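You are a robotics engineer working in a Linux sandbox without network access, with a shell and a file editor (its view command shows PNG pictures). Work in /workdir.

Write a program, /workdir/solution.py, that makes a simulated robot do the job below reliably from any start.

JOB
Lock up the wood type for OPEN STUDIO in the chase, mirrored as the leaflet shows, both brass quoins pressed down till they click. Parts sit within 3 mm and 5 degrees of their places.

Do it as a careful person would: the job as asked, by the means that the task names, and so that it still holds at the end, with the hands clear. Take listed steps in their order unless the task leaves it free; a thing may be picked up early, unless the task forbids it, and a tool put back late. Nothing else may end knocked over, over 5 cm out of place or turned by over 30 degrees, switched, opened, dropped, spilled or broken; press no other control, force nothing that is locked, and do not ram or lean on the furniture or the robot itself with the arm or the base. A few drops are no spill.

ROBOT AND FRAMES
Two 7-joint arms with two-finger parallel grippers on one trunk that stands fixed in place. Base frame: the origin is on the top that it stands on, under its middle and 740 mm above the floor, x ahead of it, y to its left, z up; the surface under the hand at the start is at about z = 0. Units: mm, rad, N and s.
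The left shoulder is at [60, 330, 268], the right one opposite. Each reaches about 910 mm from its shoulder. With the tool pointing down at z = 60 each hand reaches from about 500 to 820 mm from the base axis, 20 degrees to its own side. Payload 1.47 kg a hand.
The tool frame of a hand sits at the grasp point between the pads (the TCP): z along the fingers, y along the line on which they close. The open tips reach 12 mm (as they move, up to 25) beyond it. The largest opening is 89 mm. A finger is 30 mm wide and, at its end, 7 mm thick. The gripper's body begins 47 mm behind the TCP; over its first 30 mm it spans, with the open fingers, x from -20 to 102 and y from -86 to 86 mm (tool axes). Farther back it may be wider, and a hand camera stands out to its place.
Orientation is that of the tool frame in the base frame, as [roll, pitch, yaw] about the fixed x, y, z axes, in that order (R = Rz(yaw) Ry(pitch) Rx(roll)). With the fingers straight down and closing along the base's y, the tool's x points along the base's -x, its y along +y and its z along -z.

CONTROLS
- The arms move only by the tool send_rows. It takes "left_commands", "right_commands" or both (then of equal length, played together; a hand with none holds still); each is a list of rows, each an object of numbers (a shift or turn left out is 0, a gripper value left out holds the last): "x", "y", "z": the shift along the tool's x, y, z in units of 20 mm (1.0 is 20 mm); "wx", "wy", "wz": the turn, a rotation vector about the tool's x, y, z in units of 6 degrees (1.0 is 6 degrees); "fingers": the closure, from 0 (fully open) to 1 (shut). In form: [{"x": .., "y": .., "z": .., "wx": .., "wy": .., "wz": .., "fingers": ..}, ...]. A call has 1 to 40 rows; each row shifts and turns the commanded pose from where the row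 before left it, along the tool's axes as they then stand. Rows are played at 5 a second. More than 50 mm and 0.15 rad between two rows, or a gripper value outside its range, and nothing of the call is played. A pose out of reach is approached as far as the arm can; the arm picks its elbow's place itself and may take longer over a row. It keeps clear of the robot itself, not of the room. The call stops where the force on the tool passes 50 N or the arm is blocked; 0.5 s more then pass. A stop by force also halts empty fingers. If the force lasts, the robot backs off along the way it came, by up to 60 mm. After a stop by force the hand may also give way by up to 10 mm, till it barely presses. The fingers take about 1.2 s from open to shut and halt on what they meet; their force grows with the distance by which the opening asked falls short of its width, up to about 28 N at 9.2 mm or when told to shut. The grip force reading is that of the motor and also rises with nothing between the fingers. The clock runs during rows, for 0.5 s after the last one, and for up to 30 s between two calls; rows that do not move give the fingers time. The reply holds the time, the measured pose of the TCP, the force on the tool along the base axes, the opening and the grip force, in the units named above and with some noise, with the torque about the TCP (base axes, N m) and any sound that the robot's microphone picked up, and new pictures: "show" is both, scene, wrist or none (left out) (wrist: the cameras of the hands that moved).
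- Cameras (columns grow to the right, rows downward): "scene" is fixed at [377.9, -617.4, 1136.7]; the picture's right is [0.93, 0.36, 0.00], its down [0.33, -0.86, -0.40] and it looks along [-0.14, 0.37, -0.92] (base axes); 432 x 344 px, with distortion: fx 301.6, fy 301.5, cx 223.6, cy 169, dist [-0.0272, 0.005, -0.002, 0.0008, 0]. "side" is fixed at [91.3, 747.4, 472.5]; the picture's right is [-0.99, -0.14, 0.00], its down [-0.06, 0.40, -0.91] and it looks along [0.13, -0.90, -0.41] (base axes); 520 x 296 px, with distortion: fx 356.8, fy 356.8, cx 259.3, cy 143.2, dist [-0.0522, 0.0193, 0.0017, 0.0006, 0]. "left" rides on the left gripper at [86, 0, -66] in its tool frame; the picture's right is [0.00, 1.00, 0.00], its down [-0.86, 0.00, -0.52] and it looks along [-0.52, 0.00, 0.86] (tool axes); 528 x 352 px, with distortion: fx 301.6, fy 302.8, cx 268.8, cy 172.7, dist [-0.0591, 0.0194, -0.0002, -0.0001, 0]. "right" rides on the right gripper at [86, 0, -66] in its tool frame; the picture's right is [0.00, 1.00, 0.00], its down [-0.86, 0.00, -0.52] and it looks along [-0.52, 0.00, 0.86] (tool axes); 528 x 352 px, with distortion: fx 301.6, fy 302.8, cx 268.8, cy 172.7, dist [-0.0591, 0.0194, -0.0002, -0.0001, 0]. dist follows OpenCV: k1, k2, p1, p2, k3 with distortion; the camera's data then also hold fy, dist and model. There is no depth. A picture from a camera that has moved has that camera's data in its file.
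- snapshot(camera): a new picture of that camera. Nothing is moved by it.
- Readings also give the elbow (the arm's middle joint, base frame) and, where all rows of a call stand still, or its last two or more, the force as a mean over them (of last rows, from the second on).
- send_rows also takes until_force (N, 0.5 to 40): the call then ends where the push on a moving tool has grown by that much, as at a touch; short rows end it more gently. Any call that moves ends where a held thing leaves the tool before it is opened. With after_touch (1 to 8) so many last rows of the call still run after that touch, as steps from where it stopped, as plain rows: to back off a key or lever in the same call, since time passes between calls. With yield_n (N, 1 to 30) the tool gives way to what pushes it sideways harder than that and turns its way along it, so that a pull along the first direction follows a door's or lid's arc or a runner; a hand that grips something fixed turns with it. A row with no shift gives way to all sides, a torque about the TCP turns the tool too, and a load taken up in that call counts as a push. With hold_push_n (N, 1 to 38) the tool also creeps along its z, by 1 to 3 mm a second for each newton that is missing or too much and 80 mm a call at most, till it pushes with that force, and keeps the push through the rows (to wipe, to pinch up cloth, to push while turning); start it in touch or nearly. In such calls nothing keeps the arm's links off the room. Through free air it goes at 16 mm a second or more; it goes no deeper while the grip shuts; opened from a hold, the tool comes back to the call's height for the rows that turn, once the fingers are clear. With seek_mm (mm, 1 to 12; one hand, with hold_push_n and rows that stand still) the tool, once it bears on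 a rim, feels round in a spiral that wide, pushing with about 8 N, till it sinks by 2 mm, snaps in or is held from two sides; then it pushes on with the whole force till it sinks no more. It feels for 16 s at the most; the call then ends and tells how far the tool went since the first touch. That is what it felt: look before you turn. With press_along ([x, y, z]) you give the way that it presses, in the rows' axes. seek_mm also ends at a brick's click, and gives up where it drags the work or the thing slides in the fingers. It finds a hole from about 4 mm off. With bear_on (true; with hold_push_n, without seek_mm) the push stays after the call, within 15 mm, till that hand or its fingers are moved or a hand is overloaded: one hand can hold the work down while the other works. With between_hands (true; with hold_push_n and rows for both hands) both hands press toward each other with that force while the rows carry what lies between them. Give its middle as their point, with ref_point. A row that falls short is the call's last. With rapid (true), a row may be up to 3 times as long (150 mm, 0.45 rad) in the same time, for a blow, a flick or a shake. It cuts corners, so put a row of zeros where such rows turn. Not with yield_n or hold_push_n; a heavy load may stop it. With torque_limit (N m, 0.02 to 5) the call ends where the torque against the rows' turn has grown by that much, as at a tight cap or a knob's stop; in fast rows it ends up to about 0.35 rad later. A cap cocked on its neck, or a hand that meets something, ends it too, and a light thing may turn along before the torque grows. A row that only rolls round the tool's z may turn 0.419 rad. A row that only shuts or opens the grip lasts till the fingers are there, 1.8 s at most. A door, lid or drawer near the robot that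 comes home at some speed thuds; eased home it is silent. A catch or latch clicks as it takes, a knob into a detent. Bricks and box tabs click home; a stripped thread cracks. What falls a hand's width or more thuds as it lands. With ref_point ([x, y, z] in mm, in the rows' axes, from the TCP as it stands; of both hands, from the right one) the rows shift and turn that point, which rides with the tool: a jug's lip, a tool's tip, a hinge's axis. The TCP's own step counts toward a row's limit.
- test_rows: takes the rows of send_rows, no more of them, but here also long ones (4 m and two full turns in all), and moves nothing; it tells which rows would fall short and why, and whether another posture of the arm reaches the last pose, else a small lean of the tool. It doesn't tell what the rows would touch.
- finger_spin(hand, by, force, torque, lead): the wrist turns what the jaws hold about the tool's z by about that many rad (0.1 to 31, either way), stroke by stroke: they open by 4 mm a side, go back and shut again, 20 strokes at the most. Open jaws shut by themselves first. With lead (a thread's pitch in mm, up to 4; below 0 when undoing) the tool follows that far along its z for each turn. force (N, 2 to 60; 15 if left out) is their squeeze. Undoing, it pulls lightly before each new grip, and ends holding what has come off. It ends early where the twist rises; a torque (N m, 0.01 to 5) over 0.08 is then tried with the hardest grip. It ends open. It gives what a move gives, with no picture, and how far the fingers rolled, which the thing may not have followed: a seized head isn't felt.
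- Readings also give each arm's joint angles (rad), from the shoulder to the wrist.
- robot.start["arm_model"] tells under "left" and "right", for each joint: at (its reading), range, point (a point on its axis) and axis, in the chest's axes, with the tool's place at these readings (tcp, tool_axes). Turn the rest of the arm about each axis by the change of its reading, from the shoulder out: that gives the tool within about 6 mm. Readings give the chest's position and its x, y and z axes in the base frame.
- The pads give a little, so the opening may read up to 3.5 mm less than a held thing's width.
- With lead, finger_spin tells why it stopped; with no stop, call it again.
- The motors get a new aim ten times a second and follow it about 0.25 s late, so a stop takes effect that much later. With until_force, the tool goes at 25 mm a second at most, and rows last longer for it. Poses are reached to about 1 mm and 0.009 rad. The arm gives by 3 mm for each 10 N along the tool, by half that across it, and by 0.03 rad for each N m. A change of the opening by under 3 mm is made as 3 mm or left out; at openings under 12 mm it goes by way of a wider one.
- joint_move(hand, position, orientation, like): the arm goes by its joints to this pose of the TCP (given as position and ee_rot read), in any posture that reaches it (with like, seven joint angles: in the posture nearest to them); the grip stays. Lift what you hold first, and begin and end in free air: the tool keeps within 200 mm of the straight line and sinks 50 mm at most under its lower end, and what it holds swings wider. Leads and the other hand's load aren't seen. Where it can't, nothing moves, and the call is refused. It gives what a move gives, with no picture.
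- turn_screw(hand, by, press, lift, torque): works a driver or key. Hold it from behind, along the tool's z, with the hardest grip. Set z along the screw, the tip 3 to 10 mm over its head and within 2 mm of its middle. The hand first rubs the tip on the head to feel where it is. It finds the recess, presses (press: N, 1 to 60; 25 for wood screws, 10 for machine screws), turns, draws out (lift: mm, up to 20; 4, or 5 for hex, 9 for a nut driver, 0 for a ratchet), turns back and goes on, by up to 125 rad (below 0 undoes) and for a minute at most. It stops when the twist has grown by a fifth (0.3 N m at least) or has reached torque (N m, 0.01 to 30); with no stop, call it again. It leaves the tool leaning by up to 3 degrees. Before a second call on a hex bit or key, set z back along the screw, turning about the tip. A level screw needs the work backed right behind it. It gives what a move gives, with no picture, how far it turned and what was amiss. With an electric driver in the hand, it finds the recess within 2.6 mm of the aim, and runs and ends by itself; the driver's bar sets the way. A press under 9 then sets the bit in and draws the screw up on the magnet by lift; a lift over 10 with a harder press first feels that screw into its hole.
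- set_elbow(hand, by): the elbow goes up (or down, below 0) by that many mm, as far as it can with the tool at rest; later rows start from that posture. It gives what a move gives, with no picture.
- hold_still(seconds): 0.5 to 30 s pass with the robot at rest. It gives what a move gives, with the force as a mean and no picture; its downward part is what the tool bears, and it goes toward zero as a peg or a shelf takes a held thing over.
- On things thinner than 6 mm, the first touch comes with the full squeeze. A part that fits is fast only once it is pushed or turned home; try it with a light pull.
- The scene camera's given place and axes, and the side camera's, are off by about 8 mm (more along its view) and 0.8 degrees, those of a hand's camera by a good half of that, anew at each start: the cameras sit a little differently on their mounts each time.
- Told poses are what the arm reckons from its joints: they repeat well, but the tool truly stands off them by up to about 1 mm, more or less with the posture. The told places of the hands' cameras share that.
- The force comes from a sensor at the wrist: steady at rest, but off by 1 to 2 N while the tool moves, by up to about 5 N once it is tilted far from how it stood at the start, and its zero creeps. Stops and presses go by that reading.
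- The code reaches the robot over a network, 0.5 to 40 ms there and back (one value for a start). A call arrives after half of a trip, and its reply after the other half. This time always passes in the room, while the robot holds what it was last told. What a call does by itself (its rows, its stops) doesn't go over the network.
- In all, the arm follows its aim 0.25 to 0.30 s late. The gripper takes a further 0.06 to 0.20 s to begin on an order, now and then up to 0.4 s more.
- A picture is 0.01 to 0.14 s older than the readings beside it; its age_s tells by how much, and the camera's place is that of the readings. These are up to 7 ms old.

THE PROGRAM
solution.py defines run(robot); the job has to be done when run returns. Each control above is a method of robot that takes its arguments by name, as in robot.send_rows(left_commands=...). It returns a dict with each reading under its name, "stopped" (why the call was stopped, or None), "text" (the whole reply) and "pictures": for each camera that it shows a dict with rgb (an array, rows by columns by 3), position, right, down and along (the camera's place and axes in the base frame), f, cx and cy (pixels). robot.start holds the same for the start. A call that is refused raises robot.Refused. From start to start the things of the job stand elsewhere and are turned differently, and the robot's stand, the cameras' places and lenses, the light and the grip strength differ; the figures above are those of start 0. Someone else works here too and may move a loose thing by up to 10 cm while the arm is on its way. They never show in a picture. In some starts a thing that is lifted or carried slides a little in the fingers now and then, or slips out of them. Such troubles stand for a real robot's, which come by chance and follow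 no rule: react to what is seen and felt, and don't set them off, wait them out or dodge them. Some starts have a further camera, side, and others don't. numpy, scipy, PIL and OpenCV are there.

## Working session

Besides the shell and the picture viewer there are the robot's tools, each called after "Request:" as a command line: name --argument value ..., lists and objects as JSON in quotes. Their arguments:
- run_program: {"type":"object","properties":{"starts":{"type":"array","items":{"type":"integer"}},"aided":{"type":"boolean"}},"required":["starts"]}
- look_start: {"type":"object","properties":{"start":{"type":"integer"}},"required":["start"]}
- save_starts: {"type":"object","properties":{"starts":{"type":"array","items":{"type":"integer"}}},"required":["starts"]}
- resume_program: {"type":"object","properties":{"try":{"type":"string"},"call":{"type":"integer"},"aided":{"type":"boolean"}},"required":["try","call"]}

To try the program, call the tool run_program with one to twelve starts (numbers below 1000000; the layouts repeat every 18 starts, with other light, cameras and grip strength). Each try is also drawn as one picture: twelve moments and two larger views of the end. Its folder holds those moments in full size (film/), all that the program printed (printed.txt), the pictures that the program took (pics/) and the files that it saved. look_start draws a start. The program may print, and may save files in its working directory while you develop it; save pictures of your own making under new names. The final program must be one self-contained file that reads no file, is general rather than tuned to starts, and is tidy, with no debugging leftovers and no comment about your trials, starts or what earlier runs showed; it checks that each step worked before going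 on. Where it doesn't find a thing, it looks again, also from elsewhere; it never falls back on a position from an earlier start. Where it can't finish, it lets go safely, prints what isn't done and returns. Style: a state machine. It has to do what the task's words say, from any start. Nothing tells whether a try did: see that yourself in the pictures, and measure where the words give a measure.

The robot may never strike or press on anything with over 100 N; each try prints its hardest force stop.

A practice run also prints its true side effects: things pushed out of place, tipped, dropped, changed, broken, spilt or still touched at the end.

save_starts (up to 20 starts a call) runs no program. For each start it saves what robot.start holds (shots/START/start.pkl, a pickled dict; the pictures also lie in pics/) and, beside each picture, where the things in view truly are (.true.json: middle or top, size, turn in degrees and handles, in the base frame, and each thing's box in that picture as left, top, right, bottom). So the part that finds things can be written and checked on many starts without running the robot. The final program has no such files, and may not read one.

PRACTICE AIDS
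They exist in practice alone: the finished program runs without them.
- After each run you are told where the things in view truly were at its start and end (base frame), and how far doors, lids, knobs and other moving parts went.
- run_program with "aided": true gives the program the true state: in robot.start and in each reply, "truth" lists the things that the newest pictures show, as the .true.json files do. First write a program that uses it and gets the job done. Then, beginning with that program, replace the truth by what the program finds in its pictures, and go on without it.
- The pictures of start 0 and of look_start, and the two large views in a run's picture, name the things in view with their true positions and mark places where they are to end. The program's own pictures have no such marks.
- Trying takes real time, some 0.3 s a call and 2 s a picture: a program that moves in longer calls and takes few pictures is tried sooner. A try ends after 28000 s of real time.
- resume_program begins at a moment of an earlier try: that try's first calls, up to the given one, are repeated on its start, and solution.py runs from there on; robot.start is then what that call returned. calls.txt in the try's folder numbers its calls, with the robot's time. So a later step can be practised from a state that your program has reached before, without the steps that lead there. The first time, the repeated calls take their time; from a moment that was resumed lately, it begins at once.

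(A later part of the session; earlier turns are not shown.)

```bash
cd /workdir && cat src/h_job.py
```

```text
# ------------------------------------------------------------------------------------ the job

class State(Enum):
    LOCATE, CALIBRATE, CHOOSE, SEARCH, APPROACH, PICK, SET_ASIDE, HAND_OVER, SET_IN, PUSH_HOME, \
        INSERT, PRESS, INSPECT, RECOVER, GIVE_UP, FINISH, DONE = range(17)


SNUG, TOLERANCE, TURN_TOLERANCE = 1.3, 3.0, 5.0
TRIES_PER_PART, PUSHES_PER_PART, SEARCH_LOOKS, MOST_TROUBLES = 14, 5, 45, 60


class Job:
    """The state machine: each state is the method of its name and returns the next state."""

    def __init__(self, robot):
        self.robot = robot
        self.hands = [Hand(robot, 'left'), Hand(robot, 'right')]
        self.bench = Bench(self.hands)
        self.planner = Planner(self.bench, self.hands)
        self.hand = self.hands[0]       # the one at work
        self.slot = self.part = self.grasp = None
        self.calibrated = False
        self.looks = self.troubles = 0
        self.visited = []

    def run(self):
        state = State.LOCATE
        while state is not State.DONE:
            try:
                state = getattr(self, state.name.lower())()
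            except (Trouble, self.robot.Refused) as trouble:
                print(f'{state.name}: {trouble}')
                self.troubles += 1
                if state in (State.GIVE_UP, State.FINISH):
                    state = State(state.value + 1)
                else:
                    state = State.RECOVER if self.troubles < MOST_TROUBLES else State.GIVE_UP

    # -------------------------------------------------------------------------------- moving about

    def rise(self, hand):
        """Lifts the hand and its load straight up out of whatever it is among."""
        points = hand_points(round(hand.width), False)
        if hand.load:
            points = np.r_[points, hand.load.box.corners()]
        lack = TRAVEL_FLOOR + 12 - apply(hand.target, points)[:, 2].min()
        if lack > 3:
            first = moved(hand.target, min(lack, 8) * Z)
            if not hand.follow(line(hand.target, first, 4) + line(first, moved(hand.target, lack * Z), 15)):
                raise Trouble(f'the {hand.name} hand could not rise: {hand.reply["stopped"]}')

    def travel(self, hand, goal, then=None, opening=OPEN, **options):
        """Takes the hand through free air to the goal, if it can go on from there to the pose `then`."""
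        self.rise(hand)
        hand.lift_elbow()
        path = self.planner.route(hand, goal)
        if path is None or not hand.would_reach(path + ([] if then is None else line(goal, then, ROW_SHIFT))):
            self.planner.barred.append((hand, goal if then is None else then))
            raise Trouble(f'the {hand.name} hand finds no way to {np.round(goal[:3, 3])}')
        rest = max('show' in options, int(abs(opening - hand.width) / 14) - len(path) if hand.load is None else 0)
        if not hand.follow(path + [goal] * rest, None if hand.load else opening, **options):
            raise Trouble(f'the {hand.name} hand stopped on its way: {hand.reply["stopped"] or "out of reach"}')

    def park(self, hand):
        if not hand.parked:
            bearing = 68 * hand.side
            spot = hand.shoulder * (1, 1, 0) + 400 * direction(bearing) + 200 * Z
            wind = np.clip(hand.joints[6], -120, 120)
            self.travel(hand, shift(*spot) @ pointing(bearing + 180 - wind))
            hand.straighten()
            hand.parked = True

    def use(self, hand):
        """Makes this hand the one at work, with the other out of its way."""
        self.park(self.planner.other(hand))
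        self.hand = hand
        return hand

    def look(self, hand, pose):
        self.travel(self.use(hand), pose, show='wrist')
        return self.see(hand)

    def see(self, hand, focus=None):
        """Takes a picture and learns from it what it can."""
        view = hand.picture()
        if self.calibrated:
            if hand.load:
                self.measure_load(hand, view)
                view.screens.append(Box(hand.pose @ hand.load.pose, hand.load.box.half + 1))
            self.bench.align(hand, view)
            self.bench.observe(view, focus)
        return view

    def measure_load(self, hand, view):
        """Finds how the held part sits between the fingers."""
        fit = match_held(view, hand.pose, hand.load, [part.body for part in self.bench.parts()])
        if fit.score < UNLIKE:
            raise Trouble(f'the {fit.kind.name} cannot be made out in the {hand.name} hand')
        hand.load = fit

    def holds(self, hand):
        return hand.load is not None and abs(hand.width + 1.5 - hand.load.kind.extent(hand.load.pose)[1]) < 5

    def let_go(self, hand, wider):
        """Opens the jaws and returns the part where it was left."""
        load, hand.load = hand.load, None
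        hand.grip(min(OPEN, load.kind.extent(load.pose)[1] + wider))
        return Part(load.kind, hand.pose @ load.pose, SURE, 1.0)

    # -------------------------------------------------------------------------------- states

    def locate(self):
        """Finds the chase and the leaflet, from other places if the first pictures don't show them."""
        bench, pictures = self.bench, self.robot.start['pictures']
        views = [hand.view_of(pictures[hand.name]) for hand in self.hands]
        fixed = [View(picture) for name, picture in pictures.items() if name in ('scene', 'side')]
        elsewhere = [(hand, shift(x, hand.side * y, 340) @ pointing(-hand.side * yaw))
                     for x, y, yaw in ((360, 150, -15), (380, 420, 45), (300, 0, 0)) for hand in self.hands]
        while True:
            bench.chase = find_chase(views + fixed)
            bench.leaflet = None if bench.chase is None else find_leaflet(views, bench.chase)
            if bench.leaflet is not None:
                return State.CALIBRATE
            if not elsewhere:
                return State.GIVE_UP
            for hand in self.hands:
                hand.move(moved(hand.target, max(0, 340 - hand.target[2, 3]) * Z))
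            views.append(self.look(*elsewhere.pop(0)))
            fixed = [View(self.robot.snapshot(camera='scene')['pictures']['scene'])]

    def calibrate(self):
        """Learns where each hand's camera truly sits by looking at the chase from several sides."""
        bench, views = self.bench, []
        middle = apply(bench.chase, CHASE_MIDDLE)
        far, near = sorted(self.hands, key=lambda hand: -np.linalg.norm(hand.shoulder - middle))
        self.park(near)
        for hand in far, near:
            self.use(hand).straighten()
            shots, result = [], None
            while result is None:
                plan = self.planner.viewpoint(middle, (170, 140), [hand], [tool for _, tool in shots])
                if plan is None or len(shots) > 7:
                    raise Trouble(f'the {hand.name} camera does not make out the chase')
                shots.append((self.look(*plan), hand.told))
                result = calibrate(shots, bench.chase) if len(shots) > 3 else None
            hand.mount, chase = result
            if hand is far:
                bench.chase = chase
            hand.offset = apply(bench.chase, CHASE_MIDDLE) - apply(chase, CHASE_MIDDLE)
            for view, tool in shots:
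                view.pose = moved(tool, hand.offset) @ hand.mount
                views.append(view)
        views_at_start = [Hand(self.robot, hand.name).view_of(self.robot.start['pictures'][hand.name]) for hand in self.hands]
        for hand, view in zip(self.hands, views_at_start):
            view.pose = view.pose @ inverse(CAMERA) @ hand.mount
        bench.leaflet = fit_pose(views + views_at_start, SHEET_EDGES, bench.leaflet, FLAT, (8, 5, 3, 2))[0]
        for view in views_at_start + views:
            bench.observe(view)
        self.calibrated = True
        return State.CHOOSE

    def choose(self):
        """Takes up the first step of the leaflet that is not yet done."""
        for slot in self.bench.slots:
            self.slot = slot
            if slot.part is None:
                found = [part for part in self.bench.loose if part.kind is slot.kind]
                if not found:
                    return State.SEARCH
                self.part = min(found, key=lambda part: distance(part.pose, self.hand.pose))
                slot.tries, self.looks = slot.tries + 1, 0
                return State.APPROACH if slot.tries <= TRIES_PER_PART else State.GIVE_UP
            if slot.is_quoin and not slot.locked:
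                slot.pushes += 1
                return State.PRESS if slot.pushes <= 2 else State.GIVE_UP
            if not slot.is_quoin and self.way_home(slot) is not None:
                return State.PUSH_HOME
        return State.INSPECT

    def search(self):
        """Takes one more look for a part: at what was not made out, at table not yet seen, at doubtful parts."""
        bench = self.bench
        self.looks += 1
        if self.looks > SEARCH_LOOKS:
            return State.GIVE_UP
        survey = self.planner.survey_view()
        leads = [lead for lead in bench.leads if all(np.linalg.norm(lead - old) > 30 for old in self.visited)]
        doubtful = [part for part in bench.loose if part.grain > 0.9]
        if survey and self.looks % 3 or survey and not leads:
            hand, pose, cells = survey
            bench.curiosity[cells] *= 0.2
            self.look(hand, pose)
        elif leads or doubtful:
            if leads:
                point = min(leads, key=lambda lead: np.linalg.norm(lead - self.hand.pose[:3, 3]))
                self.visited.append(point)
            else:
                part = min(doubtful, key=lambda part: part.score)
                point, part.grain = part.middle, 0.9
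            plan = self.planner.viewpoint(point, (140, 200))
            if plan:
                self.look(*plan)
        else:
            bench.seen[:], bench.curiosity[:], self.visited = False, 1, []
            bench.fallen.add(self.slot.kind)
        return State.CHOOSE

    def approach(self):
        """Hovers over the part and looks whether it still lies as it was last seen."""
        part = self.part
        grasp = self.grasp = self.planner.grasp(self.slot, part)
        if grasp is None:
            plan = self.planner.viewpoint(part.middle, (140, 200))
            if plan:
                self.look(*plan)
            raise Trouble(f'no way to take the {part.kind.name}')
        before, tool = part.pose, part.pose @ grasp.pose
        hand = self.use(grasp.hand)
        self.travel(hand, moved(tool, LOOK_HEIGHT * Z), tool, show='wrist')
        self.see(hand, focus=part)
        if part not in self.bench.loose or part.kind is not self.slot.kind:
            return State.CHOOSE
        part.pose = part.kind.nearest_alike(part.pose, before)
        if distance(part.pose, before) > 10 or angle_between(part.pose, before) > 10 \
                or self.planner.judge_grasp(grasp, part) is None:
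            return State.CHOOSE
        return State.PICK

    def pick(self):
        hand, part, grasp = self.hand, self.part, self.grasp
        tool = part.pose @ grasp.pose
        above = moved(tool, max(25.0, part.box.bounds()[1][2] - part.box.bounds()[0][2]) * Z)
        if not hand.follow(line(hand.target, above, 20) + [above] * 2, grasp.opening) or hand.feel(tool, 6, slow=0):
            part.grain = 2.0
            raise Trouble(f'the fingers met something above the {part.kind.name}')
        hand.grip(0)
        hand.load = Part(part.kind, inverse(grasp.pose))
        if not self.holds(hand):
            hand.load, part.grain = None, 2.0
            hand.grip(grasp.opening)
            raise Trouble(f'the jaws did not close on the {part.kind.name}')
        self.bench.loose.remove(part)
        self.rise(hand)
        if grasp.to_hand_over:
            return State.HAND_OVER
        if grasp.rest is not None:
            return State.SET_ASIDE
        return State.INSERT if self.slot.is_quoin else State.SET_IN

    def set_aside(self):
        """Leaves the held part on a free patch of table, turned over if the grasp was chosen for that."""
        hand, planner = self.hand, self.planner
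        kind, present = hand.load.kind, levelled(hand.pose @ hand.load.pose)
        wanted = [] if self.grasp.rest is None else [[self.grasp.rest]]
        for slot, rests in itertools.product((self.slot, None), wanted + [[present], kind.rests]):
            goal = planner.spot(hand, hand.load, rests, hand.pose, slot)
            if goal is not None:
                break
        else:
            raise Trouble(f'no room to put the {kind.name} down')
        tool = goal @ inverse(hand.load.pose)
        self.travel(hand, moved(tool, (TRAVEL_FLOOR + 14) * Z), tool, show='wrist')
        self.see(hand)
        tool = goal @ inverse(hand.load.pose)
        if planner.room(hand, tool, hand.width) < -1.5 or \
                clearance(kind.box.placed(goal).surface(6), self.bench.obstacles()[1:]) < 8:
            raise Trouble(f'the {kind.name} cannot go down there')
        hand.move(moved(tool, 26 * Z), 15)
        if hand.feel(moved(tool, -1.5 * Z), 3.5) and hand.pose[2, 3] > tool[2, 3] + 4:
            self.planner.barred.append((hand, tool))
            raise Trouble(f'the {kind.name} met something on its way down')
        part = self.let_go(hand, 14)
        part.pose = shift(*part.middle[:2], goal[2, 3]) @ frame(goal[:3, :3])
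        self.bench.loose.append(part)
        self.bench.fallen.add(kind)
        self.rise(hand)
        return State.CHOOSE

    def hand_over(self):
        """Stands the reglet on edge by passing it to the other hand, each hand leaning half of the way."""
        giver, planner = self.hand, self.planner
        taker = planner.other(giver)
        plan = planner.meeting(giver, self.slot)
        if plan is None:
            raise Trouble('the hands find no place to meet')
        pose, grasp = plan
        give = pose @ inverse(giver.load.pose)
        self.travel(giver, give, show='wrist')
        self.see(giver)
        pose = giver.pose @ giver.load.pose
        try:
            self.travel(taker, pose @ grasp.pose @ shift(z=-60), pose @ grasp.pose, show='wrist')
        except Trouble:
            planner.barred.append((giver, give))
            raise
        fit = match([taker.picture()], REGLET, pose, np.array([3, 3, 3, 0.02, 0.02, 0.02]), (6, 4, 3, 2, 1.5, 1),
                    planner.body_of(giver, giver.pose, giver.width + 2))
        giver.read(taker.reply)
        if fit.score < UNLIKE or not self.holds(giver):
            raise Trouble('the reglet is not where the other hand should hold it')
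        tool = fit.pose @ grasp.pose
        taker.move(tool @ shift(z=-25), 8, opening=grasp.width + 24)
        if taker.feel(tool, 6, slow=0):
            raise Trouble('the hands touched as they met')
        taker.grip(0)
        taker.load = Part(REGLET, inverse(grasp.pose))
        if not self.holds(taker):
            taker.load = None
            taker.grip(grasp.width + 24)
            raise Trouble('the reglet was not taken over')
        self.let_go(giver, 24)
        self.hand, self.grasp = taker, grasp
        giver.move(giver.target @ shift(z=-70), 20)
        self.use(taker)
        return State.SET_IN

    def set_in(self):
        """Lets the held part go near its slot, slid up against its neighbour."""
        hand, slot, bench = self.hand, self.slot, self.bench
        goal = self.planner.set_down(hand, slot)
        if goal is not None:
            tool = goal @ inverse(hand.load.pose)
            self.travel(hand, moved(tool, (bench.place_of(slot)[2, 3] + 38 - goal[2, 3]) * Z), tool, show='wrist')
            bench.check_forme(self.see(hand))
            goal = self.planner.set_down(hand, slot)
        if goal is None:
            print(f'the {slot.kind.name} cannot go in as it is held')
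            return State.SET_ASIDE
        tool = goal @ inverse(hand.load.pose)
        if distance(tool, hand.pose) > 55:
            return State.SET_IN
        hand.move(moved(tool, (bench.place_of(slot)[2, 3] + 27 - goal[2, 3]) * Z), 10)
        if hand.feel(tool, 5, slow=3, step=1) and (hand.pose[2, 3] > tool[2, 3] + 2.5 or not self.holds(hand)):
            raise Trouble(f'the {slot.kind.name} met something on its way down')
        along = bench.outward(slot.along)
        if slot.kind.stuff == 'wood':
            way = (bench.place_of(slot) - goal)[:3, 3] @ along + 4.0
            hand.feel(moved(hand.target, way * along), 2.5, slow=way, step=0.5)
        slot.part, slot.pushes = self.let_go(hand, RELEASE), 0
        if slot.kind.stuff == 'wood':
            hand.follow([moved(hand.target, -2.5 * along)] * 2)
        height = bench.place_of(slot)[2, 3]
        slot.part.pose = shift(*slot.part.middle[:2], height) @ frame(goal[:3, :3])
        return State.PUSH_HOME

    def way_home(self, slot):
        """The direction in which the slot's part has yet to be pushed and how far, or None."""
        offset, angle = self.bench.error(slot)
        if slot.pushes >= PUSHES_PER_PART:
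            return None
        for way in (slot.along, slot.toward) if slot.kind.stuff == 'dark' else (slot.toward, slot.along):
            if -offset @ way > SNUG + 0.3 * slot.pushes:
                return self.bench.outward(way), -offset @ way
        if angle > 2.5:
            return self.bench.outward(slot.toward), max(0.0, -offset @ slot.toward)
        return None

    def push_home(self):
        """Pushes the part with one fingertip till it bears on its neighbour, and looks how it stands."""
        slot, bench = self.slot, self.bench
        plan = self.way_home(slot)
        if plan is None:
            return State.CHOOSE
        way, travel = plan
        slot.pushes += 1
        pushed = slot.part
        for later in bench.slots[bench.slots.index(slot) + 1:]:
            if later.part and later.part.box.gap(pushed.middle - way * (abs(way @ pushed.kind.extent(pushed.pose)) / 2 + 6)) < 1:
                pushed = later.part
        plan = self.planner.rake(pushed, way, travel)
        if plan is None:
            raise Trouble(f'no room to push the {slot.kind.name} home')
        hand, opening, tool = plan
        top = TRAVEL_FLOOR + 12 - apply(tool, hand_points(round(opening), False))[:, 2].min()
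        self.travel(self.use(hand), moved(tool, top * Z), tool, opening)
        hand.move(moved(tool, (top - 11) * Z), 6)
        if hand.feel(tool, 5, slow=0):
            raise Trouble(f'the finger met something behind the {slot.kind.name}')
        begin = hand.pose[:3, 3]
        play = 0 if opening == OPEN else opening
        hand.feel(moved(tool, (RAKE_GAP + travel + play + 5) * way), 4, slow=8 + play, step=0.6)
        gone = (hand.pose[:3, 3] - begin) @ way
        pushed.pose = moved(pushed.pose, np.clip(gone - RAKE_GAP - play, 0, travel) * way)
        clear = moved(hand.target, -min(4.5 + play, gone) * way)
        lifted = moved(clear, 25 * Z)
        end = moved(lifted, 75 * Z + (slot.part.middle - lifted[:3, 3]) * (1, 1, 0))
        hand.follow([clear, clear] + line(clear, lifted, 13))
        hand.follow(line(lifted, end, 25) + [end] * 3, OPEN, show='wrist')
        bench.check_forme(self.see(hand), slot)
        return State.CHOOSE

    def insert(self):
        """Lowers the quoin between its lugs, trying a little to either side where it catches."""
        hand, slot, bench = self.hand, self.slot, self.bench
        place = slot.kind.nearest_alike(bench.place_of(slot), self.grasp_goal())
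        tool = place @ inverse(hand.load.pose)
        self.travel(hand, moved(tool, 38 * Z), moved(tool, 5 * Z), show='wrist')
        bench.check_forme(self.see(hand))
        tool = place @ inverse(hand.load.pose)
        tips = apply(tool, hand_points(round(hand.width), True))[:, 2].min() - STONE_HEIGHT
        lift = max(1.0, LONG_BAR.size[2] + 1.5 - tips)
        if lift > 10 or tool[2, 2] > -0.97:
            print(f'the {slot.kind.name} cannot go in as it is held')
            return State.SET_ASIDE
        for along, toward in (0, 0), (0.7, 0), (-0.7, 0), (1.4, 0), (-1.4, 0), (0, -1.2), (0, 1.2), (2.1, 0), (-2.1, 0):
            there = moved(tool, bench.outward(along * slot.along + toward * slot.toward))
            hand.move(moved(there, 21 * Z), 8)
            hand.feel(moved(there, lift * Z), 4, slow=21, step=0.8)
            if not self.holds(hand):
                raise Trouble(f'the {slot.kind.name} left the fingers')
            depth = hand.pose[2, 3] - tool[2, 3]
            print('  quoin', along, toward, round(depth, 1), round(lift, 1), hand.reply['text'].split('chest axes')[1][55:])
            if depth < WALL_HEIGHT - 3:
                slot.part = self.let_go(hand, RELEASE)
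                self.rise(hand)
                return State.PRESS
            hand.move(moved(hand.target, (21 - depth) * Z), 5)
        raise Trouble(f'the {slot.kind.name} does not go between its lugs')

    def grasp_goal(self):
        """Of the two ways round that the held part fits its slot, the easier one for the arm."""
        hand, place = self.hand, self.bench.place_of(self.slot)
        options = [place @ same for same in self.slot.kind.alike]
        return options[int(np.argmin(self.planner.effort(hand, [pose @ inverse(hand.load.pose) for pose in options])))]

    def press(self):
        """Presses the quoin down with the shut fingertips till it clicks."""
        hand, slot, bench = self.hand, self.slot, self.bench
        place, toward = bench.place_of(slot), bench.outward(slot.toward)
        tools = [tool_at(place[:3, 3] + slot.kind.size[2] / 2 * Z, side * toward, -Z, 2) for side in (1, -1)]
        tool = tools[int(np.argmin(self.planner.effort(hand, tools)))]
        if distance(hand.target, tool) > 45:
            self.travel(hand, moved(tool, 25 * Z), tool)
        hand.grip(0)
        hand.move(moved(tool, 16 * Z), 6)
        hand.feel(moved(tool, -14 * Z), 36, slow=30, step=0.8)
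        print('  press', round(hand.pose[2, 3] - tool[2, 3], 1), hand.reply['text'].split('chest axes')[1][55:])
        slot.locked = any(word in hand.reply.get('heard', '') for word in ('snap', 'click'))
        slot.part.pose = slot.kind.nearest_alike(place, slot.part.pose)
        hand.move(moved(tool, 30 * Z), 10)
        self.travel(hand, moved(tool, LOOK_HEIGHT * Z), show='wrist')
        bench.check_forme(self.see(hand), slot)
        return State.CHOOSE

    def inspect(self):
        plan = self.planner.viewpoint(apply(self.bench.chase, CHASE_MIDDLE), (150, 190))
        self.bench.check_forme(self.look(*plan))
        return State.FINISH

    def recover(self):
        """Gets the hands clear after a mishap and takes note of a part that has left them."""
        for hand in self.hands:
            hand.follow([hand.target])
            if hand.load and not self.holds(hand):
                part = Part(hand.load.kind, hand.pose @ hand.load.pose)
                hand.load = None
                self.bench.fallen.add(part.kind)
                self.bench.lose(part)
        holder = next((hand for hand in self.hands if hand.load), None)
        for hand in self.hands:
            if holder and hand is not holder and not hand.parked:
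                hand.move(hand.target @ shift(z=-50), 20)
            self.rise(hand)
        if not self.calibrated:
            return State.LOCATE if self.bench.leaflet is None else State.CALIBRATE
        if holder:
            self.use(holder)
            self.slot.tries += 1
            self.grasp.rest = None
            return State.SET_ASIDE
        return State.CHOOSE

    def give_up(self):
        for hand in self.hands:
            if hand.load:
                self.use(hand)
                self.set_aside()
        return State.FINISH

    def finish(self):
        for slot in self.bench.slots:
            if slot.part is None:
                print(f'not done: the {slot.kind.name} is not in the chase')
                continue
            offset, angle = self.bench.error(slot)
            if np.linalg.norm(offset) > TOLERANCE or angle > TURN_TOLERANCE:
                print(f'not done: the {slot.kind.name} is {np.linalg.norm(offset):.1f} mm and {angle:.0f} degrees off')
            if slot.is_quoin and not slot.locked:
                print(f'not done: the {slot.kind.name} has not clicked')
        self.park(self.hand)
        return State.DONE


def run(robot):
    Job(robot).run()
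```

```bash
cd /workdir && cat src/e_arm.py src/f_bench.py
```

```text
# ------------------------------------------------------------------------------------ the arms

OPEN = 88.8
FINGER_HALF_WIDTH, PLATE, RIB = 15.0, 6.7, 13.3
DOWN = turn(Y, 180)
CAMERA = shift(86.5, 0, -66.5) @ turn(Z, 90) @ turn(X, -31.13)
ROW_SHIFT, ROW_TURN, ROWS_PER_CALL = 45.0, 0.14, 40
UPPER_ARM, FOREARM = np.array([52.5, 293.0]), np.array([-77.5, 342.6])
WRIST_BACK, WRIST_ASIDE, ARM_RADIUS = 247.0, 76.0, 55.0


class Trouble(Exception):
    """A step did not go as planned."""


def tip_reach(opening):
    """How far the fingertips stand beyond the TCP."""
    return np.sqrt(55 ** 2 - (opening / 2 - 9) ** 2) - 30.04


def finger_boxes(opening):
    tip, boxes = tip_reach(opening), []
    for side in (1, -1):
        inner = side * opening / 2
        boxes += [Box.between((-FINGER_HALF_WIDTH, inner, tip - 42), (FINGER_HALF_WIDTH, inner + side * PLATE, tip)),
                  Box.between((-9, inner, tip - 44), (9, inner + side * RIB, tip - 8))]
    return boxes


def palm_boxes(opening):
    links = [Box.between((-18, side * opening / 2, -90), (18, side * (opening / 2 + 42), tip_reach(opening) - 44))
             for side in (1, -1)]
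    return links + [Box.between((-20, -55, -77), (20, 55, -47)), Box.between((-38, -55, -160), (38, 55, -77)),
                    Box.between((20, -25, -95), (102, 25, -47))]


@lru_cache(maxsize=None)
def hand_points(opening, fine):
    return np.concatenate([box.surface(4 if fine else 15) for box in finger_boxes(opening)] +
                          [box.surface(12 if fine else 30) for box in palm_boxes(opening)])


def pointing(yaw, lean=0.0):
    """The tool pointing down; at yaw 0 its camera is toward the robot, and a lean above 0 raises the camera."""
    return turn(Z, yaw) @ DOWN @ turn(Y, lean)


def solve_arm(shoulder, poses):
    """The elbow-up posture for each tool pose.

    Returns the joint angles (as of a right arm), points along the arm, and the margin to what it can't do.
    """
    poses = np.reshape(poses, (-1, 4, 4))
    along, closing = poses[:, :3, 2], poses[:, :3, 1]
    hub = poses[:, :3, 3] - WRIST_BACK * along - shoulder
    upper, fore = np.linalg.norm(UPPER_ARM), np.linalg.norm(FOREARM)
    aside = unit(hub * (1, 1, 0))
    for _ in range(14):
        wrist = hub - WRIST_ASIDE * aside
        out, span = unit(wrist * (1, 1, 0)), np.linalg.norm(wrist, axis=1)
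        radius = (wrist * out).sum(1)
        slope = np.arctan2(radius, wrist[:, 2])
        rise = slope - np.arccos(np.clip((upper ** 2 + span ** 2 - fore ** 2) / (2 * upper * span), -1, 1))
        fall = slope + np.arccos(np.clip((fore ** 2 + span ** 2 - upper ** 2) / (2 * fore * span), -1, 1))
        pitch = fall - np.arctan2(*FOREARM)
        axis = np.sin(pitch)[:, None] * out + np.cos(pitch)[:, None] * Z
        hinge = unit(np.cross(axis, along))
        unsettled = np.linalg.norm(np.cross(hinge, -along) - aside, axis=1)
        aside = unit(0.4 * aside + np.cross(hinge, -along))
    across, second = np.cross(Z, out), rise - np.arctan2(*UPPER_ARM)
    joints = np.degrees(np.stack([
        np.arctan2(out[:, 1], out[:, 0]), second, 0 * second, pitch - second,
        np.arctan2(-(hinge * np.cross(across, axis)).sum(1), (hinge * across).sum(1)),
        np.arccos(np.clip((axis * along).sum(1), -1, 1)),
        np.arctan2(-(closing * aside).sum(1), -(closing * hinge).sum(1))], 1))
    margin = np.min([(632 - span) / 3, (radius - 100) / 2, 150 - np.abs(joints[:, 0]), 177 - joints[:, 3],
                     110 - np.abs(joints[:, 4]), joints[:, 5] - 22, 160 - joints[:, 5], 163 - np.abs(joints[:, 6]),
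                     60 - 2000 * unsettled], 0)
    elbow = upper * (np.sin(rise)[:, None] * out + np.cos(rise)[:, None] * Z)
    points = [hub + 70 * along, hub, wrist] + [wrist + share * (elbow - wrist) for share in (0.2, 0.4, 0.6, 0.8, 1)]
    return joints, shoulder + np.stack(points, 1), margin


def yaw_and_lean(pose):
    """Splits a tool's orientation into a yaw and the rotation vector of its lean, which turns with that yaw."""
    upright = Rotation.from_matrix((pose @ DOWN)[:3, :3])
    yaw = 2 * np.degrees(np.arctan2(*upright.as_quat()[2:]))
    return yaw, (Rotation.from_euler('z', -yaw, degrees=True) * upright).as_rotvec()


def line(start, goal, step):
    """Poses along the straight way, no more than `step` apart."""
    count = int(np.ceil(max(distance(start, goal) / step, np.radians(angle_between(start, goal)) / ROW_TURN, 1e-3)))
    return [blend(start, goal, (k + 1) / count) for k in range(count)]


def rows_along(start, path):
    rows = []
    for before, pose in zip([start, *path], path):
        step = np.r_[(inverse(before) @ pose)[:3, 3] / 20, np.degrees(rotation_between(before, pose)) / 6]
        rows.append(dict(zip(('x', 'y', 'z', 'wx', 'wy', 'wz'), map(float, step))))
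    return rows


class Hand:
    """One arm with its gripper and camera."""

    def __init__(self, robot, name):
        self.robot, self.name = robot, name
        self.side = 1 if name == 'left' else -1
        self.shoulder = np.add(robot.start['chest position'], robot.start['arm_model'][name]['point'][1])
        self.mount = CAMERA
        self.offset = np.zeros(3)   # from the told TCP to the true one, as the chase shows it
        self.load = None            # the part held, with its pose in the tool's frame
        self.parked = False
        self.read(robot.start)
        self.aim = self.told

    def read(self, reply):
        self.reply = reply
        self.told = frame(Rotation.from_euler('xyz', reply[f'{self.name}_ee_rot']).as_matrix(),
                          reply[f'{self.name}_position'])
        self.width = float(np.clip(reply[f'{self.name}_width'], 0, OPEN))
        self.joints = np.degrees(reply[f'{self.name}_joint angles']) * np.resize([-self.side, 1], 7)

    @property
    def pose(self):
        return moved(self.told, self.offset)

    @property
    def target(self):
        """The commanded pose, from which the next row starts."""
        return moved(self.aim, self.offset)

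    def margin(self, poses):
        return solve_arm(self.shoulder, poses)[2]

    def wind(self, poses):
        """How far the last joint stands turned at each pose."""
        return solve_arm(self.shoulder, poses)[0][:, 6]

    def sweep(self, start, vias, goal, wind=None):
        """Poses, a row apart, from start to goal by way of some points, with the wrist turning within its range."""
        stops = np.array([start[:3, 3], *vias, goal[:3, 3]])
        lengths = np.r_[0, np.cumsum(np.linalg.norm(np.diff(stops, axis=0), axis=1) + 1e-3)]
        share = np.linspace(0, 1, 301)
        points = np.stack([np.interp(share * lengths[-1], lengths, column) for column in stops.T], 1)
        bearing = np.unwrap(heading(points - self.shoulder), period=360)
        winds = self.wind([start, goal])
        ends = []
        for pose, at, wound in zip((start, goal), bearing[[0, -1]], (winds[0] if wind is None else wind, winds[1])):
            yaw, lean = yaw_and_lean(pose)
            ends.append(np.r_[180 - wound + wrap(yaw - at - 180 + wound), lean])
        mixed = ends[0] + share[:, None] * (ends[1] - ends[0])
        turns = Rotation.from_euler('z', (bearing + mixed[:, 0])[:, None], degrees=True) * Rotation.from_rotvec(mixed[:, 1:])
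        effort = np.r_[0, np.cumsum(np.maximum((turns[:-1].inv() * turns[1:]).magnitude() / ROW_TURN,
                                               np.linalg.norm(np.diff(points, axis=0), axis=1) / ROW_SHIFT) + 1e-9)]
        count = int(np.ceil(effort[-1] * 1.06))
        chosen = np.abs(effort - effort[-1] * np.arange(1, count + 1)[:, None] / count).argmin(1)
        return [frame(rotation, point) @ DOWN for rotation, point in zip(turns[chosen].as_matrix(), points[chosen])]

    def would_reach(self, path):
        """Asks the robot whether it can follow the path."""
        every = int(np.ceil(len(path) / ROWS_PER_CALL))
        rows = rows_along(self.target, path[::-1][::every][::-1])
        return 'fall short' not in self.robot.test_rows(**{f'{self.name}_commands': rows})['text']

    def follow(self, path, opening=None, **options):
        """Plays a path, one pose a row, and tells whether it got to the end."""
        self.parked = False
        for first in range(0, len(path), ROWS_PER_CALL):
            piece = path[first:first + ROWS_PER_CALL]
            rows = rows_along(self.target, piece)
            if opening is not None:
                rows[0]['fingers'] = float(np.clip(1 - opening / OPEN, 0, 1))
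            if first + ROWS_PER_CALL < len(path):
                settings = {name: value for name, value in options.items() if name != 'show'}
            else:
                settings = options
            self.read(self.robot.send_rows(**{f'{self.name}_commands': rows}, **settings))
            planned = moved(piece[-1], -self.offset)
            if self.reply['stopped'] or distance(planned, self.told) > 12 or angle_between(planned, self.told) > 4 \
                    or any('out of reach' in name for name in self.reply):
                self.aim = self.told
                return False
            self.aim = blend(planned, self.told, min(1.0, 0.25 + distance(planned, self.aim) / 200))
        return True

    def move(self, goal, step=ROW_SHIFT, **options):
        if not self.follow(line(self.target, goal, step), **options):
            raise Trouble(f'the {self.name} hand stopped on its way: {self.reply["stopped"] or "out of reach"}')

    def feel(self, goal, force, slow=4.0, step=0.5):
        """Moves straight toward the goal, creeping over the last stretch, and tells whether it met something."""
        start = self.target
        brake = blend(start, goal, max(0.0, 1 - slow / max(distance(start, goal), 1e-3)))
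        return not self.follow(line(start, brake, 5) + line(brake, goal, step), until_force=force)

    def grip(self, opening):
        self.follow([self.target], opening)

    def picture(self):
        """A new picture from the hand's camera, with the fingers marked as in the way."""
        if self.name not in (self.reply.get('pictures') or {}) or self.reply is self.robot.start:
            self.follow([self.target], show='wrist')
        view = self.view_of(self.reply['pictures'][self.name])
        self.reply = dict(self.reply, pictures={})
        return view

    def view_of(self, picture):
        opening = self.width + (2 if self.load else 0)
        boxes = finger_boxes(opening) + palm_boxes(opening)[:2]
        return View(picture, self.pose @ self.mount, [box.placed(self.pose) for box in boxes])

    def lift_elbow(self):
        """Raises the elbow, with the tool at rest, if it has sunk to one side."""
        sunk = solve_arm(self.shoulder, self.told)[1][0, -1, 2] - self.reply[f'{self.name}_elbow'][2]
        if sunk > 25:
            self.read(self.robot.set_elbow(hand=self.name, by=float(sunk)))
            self.aim = self.told

    def straighten(self):
        """Brings the elbow back over the arm if it has swung aside or the wrist has flipped."""
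        if max(abs(self.joints[2]), abs(self.joints[4])) > 25:
            like = np.radians(solve_arm(self.shoulder, self.told)[0][0] * np.resize([-self.side, 1], 7))
            try:
                self.read(self.robot.joint_move(
                    hand=self.name, position=self.told[:3, 3].tolist(), like=like.tolist(),
                    orientation=Rotation.from_matrix(self.told[:3, :3]).as_euler('xyz').tolist()))
                self.aim = self.told
            except self.robot.Refused:
                print(f'the {self.name} arm keeps its posture')

# ------------------------------------------------------------------------------------ what lies where

ROWS = (('star', 'O', 'P', 'E', 'N', 'star'), ('S', 'T', 'U', 'D', 'I', 'O'))


@dataclass(eq=False)
class Slot:
    """A place in the forme. Its part goes home `toward` what it bears on and `along` that into the corner."""
    kind: Kind
    pose: np.ndarray
    toward: np.ndarray
    along: np.ndarray
    part: Part = None
    locked: bool = False
    pushes: int = 0
    tries: int = 0

    @property
    def is_quoin(self):
        return self.kind.stuff == 'brass'


def forme():
    """The leaflet's steps in their order; each row reads from right to left."""
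    slots, y = [], 0.0
    for names, spacer in zip(ROWS, (REGLET, LONG_BAR)):
        x = 0.0
        for name in names:
            width = BLOCKS[name].size[0]
            slots.append(Slot(BLOCKS[name], shift(x - width / 2, y - BLOCK_LENGTH / 2, BLOCK_HEIGHT / 2), Y, X))
            x -= width
        thickness, length, height = spacer.size
        x = -length
        slots.append(Slot(spacer, shift(x / 2, y - BLOCK_LENGTH - thickness / 2, height / 2) @ turn(Z, 90), Y, X))
        y -= BLOCK_LENGTH + thickness
    thickness, length, height = SHORT_BAR.size
    slots.append(Slot(SHORT_BAR, shift(x - thickness / 2, -length / 2, height / 2), X, Y))
    height = LONG_QUOIN.size[2]
    slots.append(Slot(LONG_QUOIN, shift(x / 2, (y - DEPTH) / 2, height / 2) @ turn(Z, 90), Y, X))
    slots.append(Slot(SHORT_QUOIN, shift((x - thickness - WIDTH) / 2, -length / 2, height / 2), X, Y))
    return slots


class Bench:
    """All that is known about the table and the things on it."""

    def __init__(self, hands):
        self.chase = self.leaflet = None
        self.slots = forme()
        self.loose = []
        self.leads = []         # places where something showed that could not be made out
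        self.fallen = set()     # kinds that may lie any way up
        self.stands = [Column((0, 0), 72, 1200)]
        for hand in hands:
            self.stands += [Column(hand.shoulder, 64, 25), Column(hand.shoulder, 50, 320)]
        low, high = TABLE.bounds()
        self.cells = np.stack(np.meshgrid(np.arange(low[0] + 20, high[0], 30), np.arange(low[1] + 20, high[1], 30), [10]),
                              -1).reshape(-1, 3)
        self.seen = np.zeros(len(self.cells), bool)
        self.curiosity = np.ones(len(self.cells))

    def place_of(self, slot):
        return self.chase @ slot.pose

    def outward(self, way):
        """A direction in the chase as the base frame has it."""
        return self.chase[:3, :3] @ way

    def error(self, slot):
        """The offset (chase axes) and the turn by which a slot's part stands off its place."""
        place = self.place_of(slot)
        pose = slot.kind.nearest_alike(slot.part.pose, place)
        return (pose - place)[:3, 3] @ self.chase[:3, :3], angle_between(pose, place)

    def parts(self):
        return self.loose + [slot.part for slot in self.slots if slot.part]

    def tall_things(self):
        stand = Box.between((-8, -SHEET_WIDTH / 2 - 8, -300), (SHEET_LENGTH + 8, SHEET_WIDTH / 2 + 8, 6), SHEET_PLANE)
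        return self.stands + ([] if self.leaflet is None else [stand.placed(self.leaflet)])

    def ironwork(self):
        return [] if self.chase is None else [box.placed(self.chase) for box in WALLS + LUGS + [STONE]]

    def on_stone(self, point):
        return STONE.placed(self.chase).gap(point * (1, 1, 0) + STONE_HEIGHT / 2 * Z) < 0

    def screens(self, without=None):
        """What may hide a part from a camera."""
        sheet = [] if self.leaflet is None else [SHEET.placed(self.leaflet)]
        posts = [Box(stand.pose, stand.half * (0.8, 0.8, 1)) for stand in self.stands]
        iron = [Box(box.pose, box.half - 0.3) for box in self.ironwork()]
        if without is not None and self.on_stone(without.middle):
            iron.pop()
        return sheet + posts + iron + [part.body for part in self.parts() if part is not without]

    def obstacles(self, without=None):
        ground = Box(TABLE.pose, TABLE.half + (900, 900, 0))
        return [ground] + self.tall_things() + self.ironwork() + [p.box for p in self.parts() if p is not without]

    def align(self, hand, view, extra=()):
        """Corrects the hand's own idea of where it is by the chase in its picture."""
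        screens = [box.placed(self.chase) for box in WALLS + LUGS] + [part.body for part in self.parts()] + list(extra)
        spread = np.array([1.0, 1.0, 1e-3, 1e-5, 1e-5, 1e-5])
        pose, support, count = fit_pose([view], CHASE_EDGES, self.chase, spread, (3, 2, 1.5, 1), screens)
        if support > 0.5 and count > 50 and view.grain(apply(pose, CHASE_MIDDLE)) < 1.0:
            change = (self.chase - pose)[:3, 3]
            hand.offset = hand.offset + change
            view.pose = moved(view.pose, change)
            view.screens = [box.placed(shift(*change)) for box in view.screens]

    def track(self, view, part, closely):
        """Follows a known part into a new picture. Returns None where too little of it is in sight."""
        screens = self.screens(without=part)
        top = part.kind.core[apply(part.pose, part.kind.core)[:, 2] > part.middle[2] + 2]
        if view.shows(apply(part.pose, top), screens).mean() < 0.6 or view.grain(part.middle) > 1.9:
            return None
        reach = max(2.0, (1.5 + 2 * part.grain) / view.grain(part.middle))
        fits = [match([view], part.kind, part.pose, FLAT, (reach, 0.6 * reach, 1.5, 1), screens)]
        if closely and fits[0].score < SURE:
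            for dx, dy in itertools.product((-4, 0, 4), repeat=2):
                fits.append(match([view], part.kind, shift(dx, dy) @ part.pose, FLAT, (reach, reach, 2, 1.5, 1), screens))
        return max(fits, key=lambda fit: fit.score)

    def observe(self, view, focus=None):
        """Brings the loose parts up to date from a picture. The part in focus is made out anew."""
        for part in list(self.loose):
            fit = self.track(view, part, part is focus)
            if fit is None:
                continue
            if fit.score > UNLIKE and (part is focus or fit.grain < 0.8 * part.grain):
                width, length, height = fit.kind.extent(turn(Z, -yaw_of(fit.pose)) @ fit.pose)
                footprint = shift(*fit.middle - Z * height / 2) @ turn(Z, yaw_of(fit.pose))
                rivals = identify(view, footprint, width, length, self.fallen, self.screens(without=part))
                fit = max([fit] + rivals, key=lambda option: option.score)
            if fit.score < (LIKELY if part is focus else UNLIKE):
                self.lose(part)
            elif part is focus or fit.score > LIKELY and (fit.grain < part.grain or distance(fit.pose, part.pose) > 4):
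                vars(part).update(vars(fit))
        self.discover(view, 0.0)
        self.leads = [lead for lead in self.leads if all(part.box.gap(lead) > 8 for part in self.parts())]
        corners = self.cells[:, None] + 35 * np.array([X, Y, -X, -Y])
        clear = view.shows(self.cells, self.screens()[:6]) & view.shows(corners).all(1)
        self.seen |= clear & (view.grain(self.cells) < 1.6)

    def discover(self, view, ground):
        """Adds the parts on a level that nothing known accounts for."""
        screens = self.screens()
        blocking = screens[:len(screens) - len(self.parts())]
        for footprint, width, length, whole in footprints(view, ground, view.covered(screens, 3), blocking):
            if view.grain(footprint[:3, 3]) > 1.9 or width < 6 or length > 260:
                continue
            options = identify(view, footprint, width, length, self.fallen, screens)
            if options and options[0].score > (LIKELY if whole else SURE):
                self.loose.append(options[0])
            elif all(np.linalg.norm(lead - footprint[:3, 3]) > 40 for lead in self.leads):
                self.leads.append(footprint[:3, 3] + 8 * Z)

    def lose(self, part):
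        """Forgets where a part is and wants its surroundings looked at again."""
        self.loose = [other for other in self.loose if other is not part]
        for slot in self.slots:
            if slot.part is part:
                slot.part, slot.locked = None, False
        near = np.linalg.norm((self.cells - part.middle)[:, :2], axis=1) < 150
        self.seen &= ~near
        self.curiosity[near] = 8

    def check_forme(self, view, focus=None):
        """Brings the parts in the chase up to date from a picture."""
        for slot in self.slots:
            fit = slot.part and self.track(view, slot.part, True)
            if fit and fit.grain < 1.0:
                if fit.score > (UNLIKE if slot is focus else LIKELY):
                    vars(slot.part).update(vars(fit))
                elif slot is focus:
                    self.fallen.add(slot.kind)
                    self.lose(slot.part)

    def free_spots(self, kind, without=None):
        """Middles of the patches of table that were seen empty."""
        things = [thing for thing in self.obstacles(without)[1:]]
        room = np.min([thing.gap(self.cells) for thing in things] +
                      [np.linalg.norm(self.cells - lead, axis=1) - 40 for lead in self.leads], 0)
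        inland = -Box(TABLE.pose, TABLE.half + 500 * Z).gap(self.cells)
        return self.cells[self.seen & (np.minimum(room, inland - 60) > kind.size[1] / 2 + 30)] * (1, 1, 0)


def yaw_of(pose):
    """The heading of the first of a part's axes that lies level."""
    return heading(pose[:3, int(abs(pose[2, 0]) > 0.7)])


def levelled(pose):
    """The way a part lies, squared to the base axes."""
    rotation = (turn(Z, -yaw_of(pose)) @ pose)[:3, :3]
    options = Rotation.create_group('O').as_matrix()
    return frame(options[np.argmax((options * rotation).sum((1, 2)))])
```

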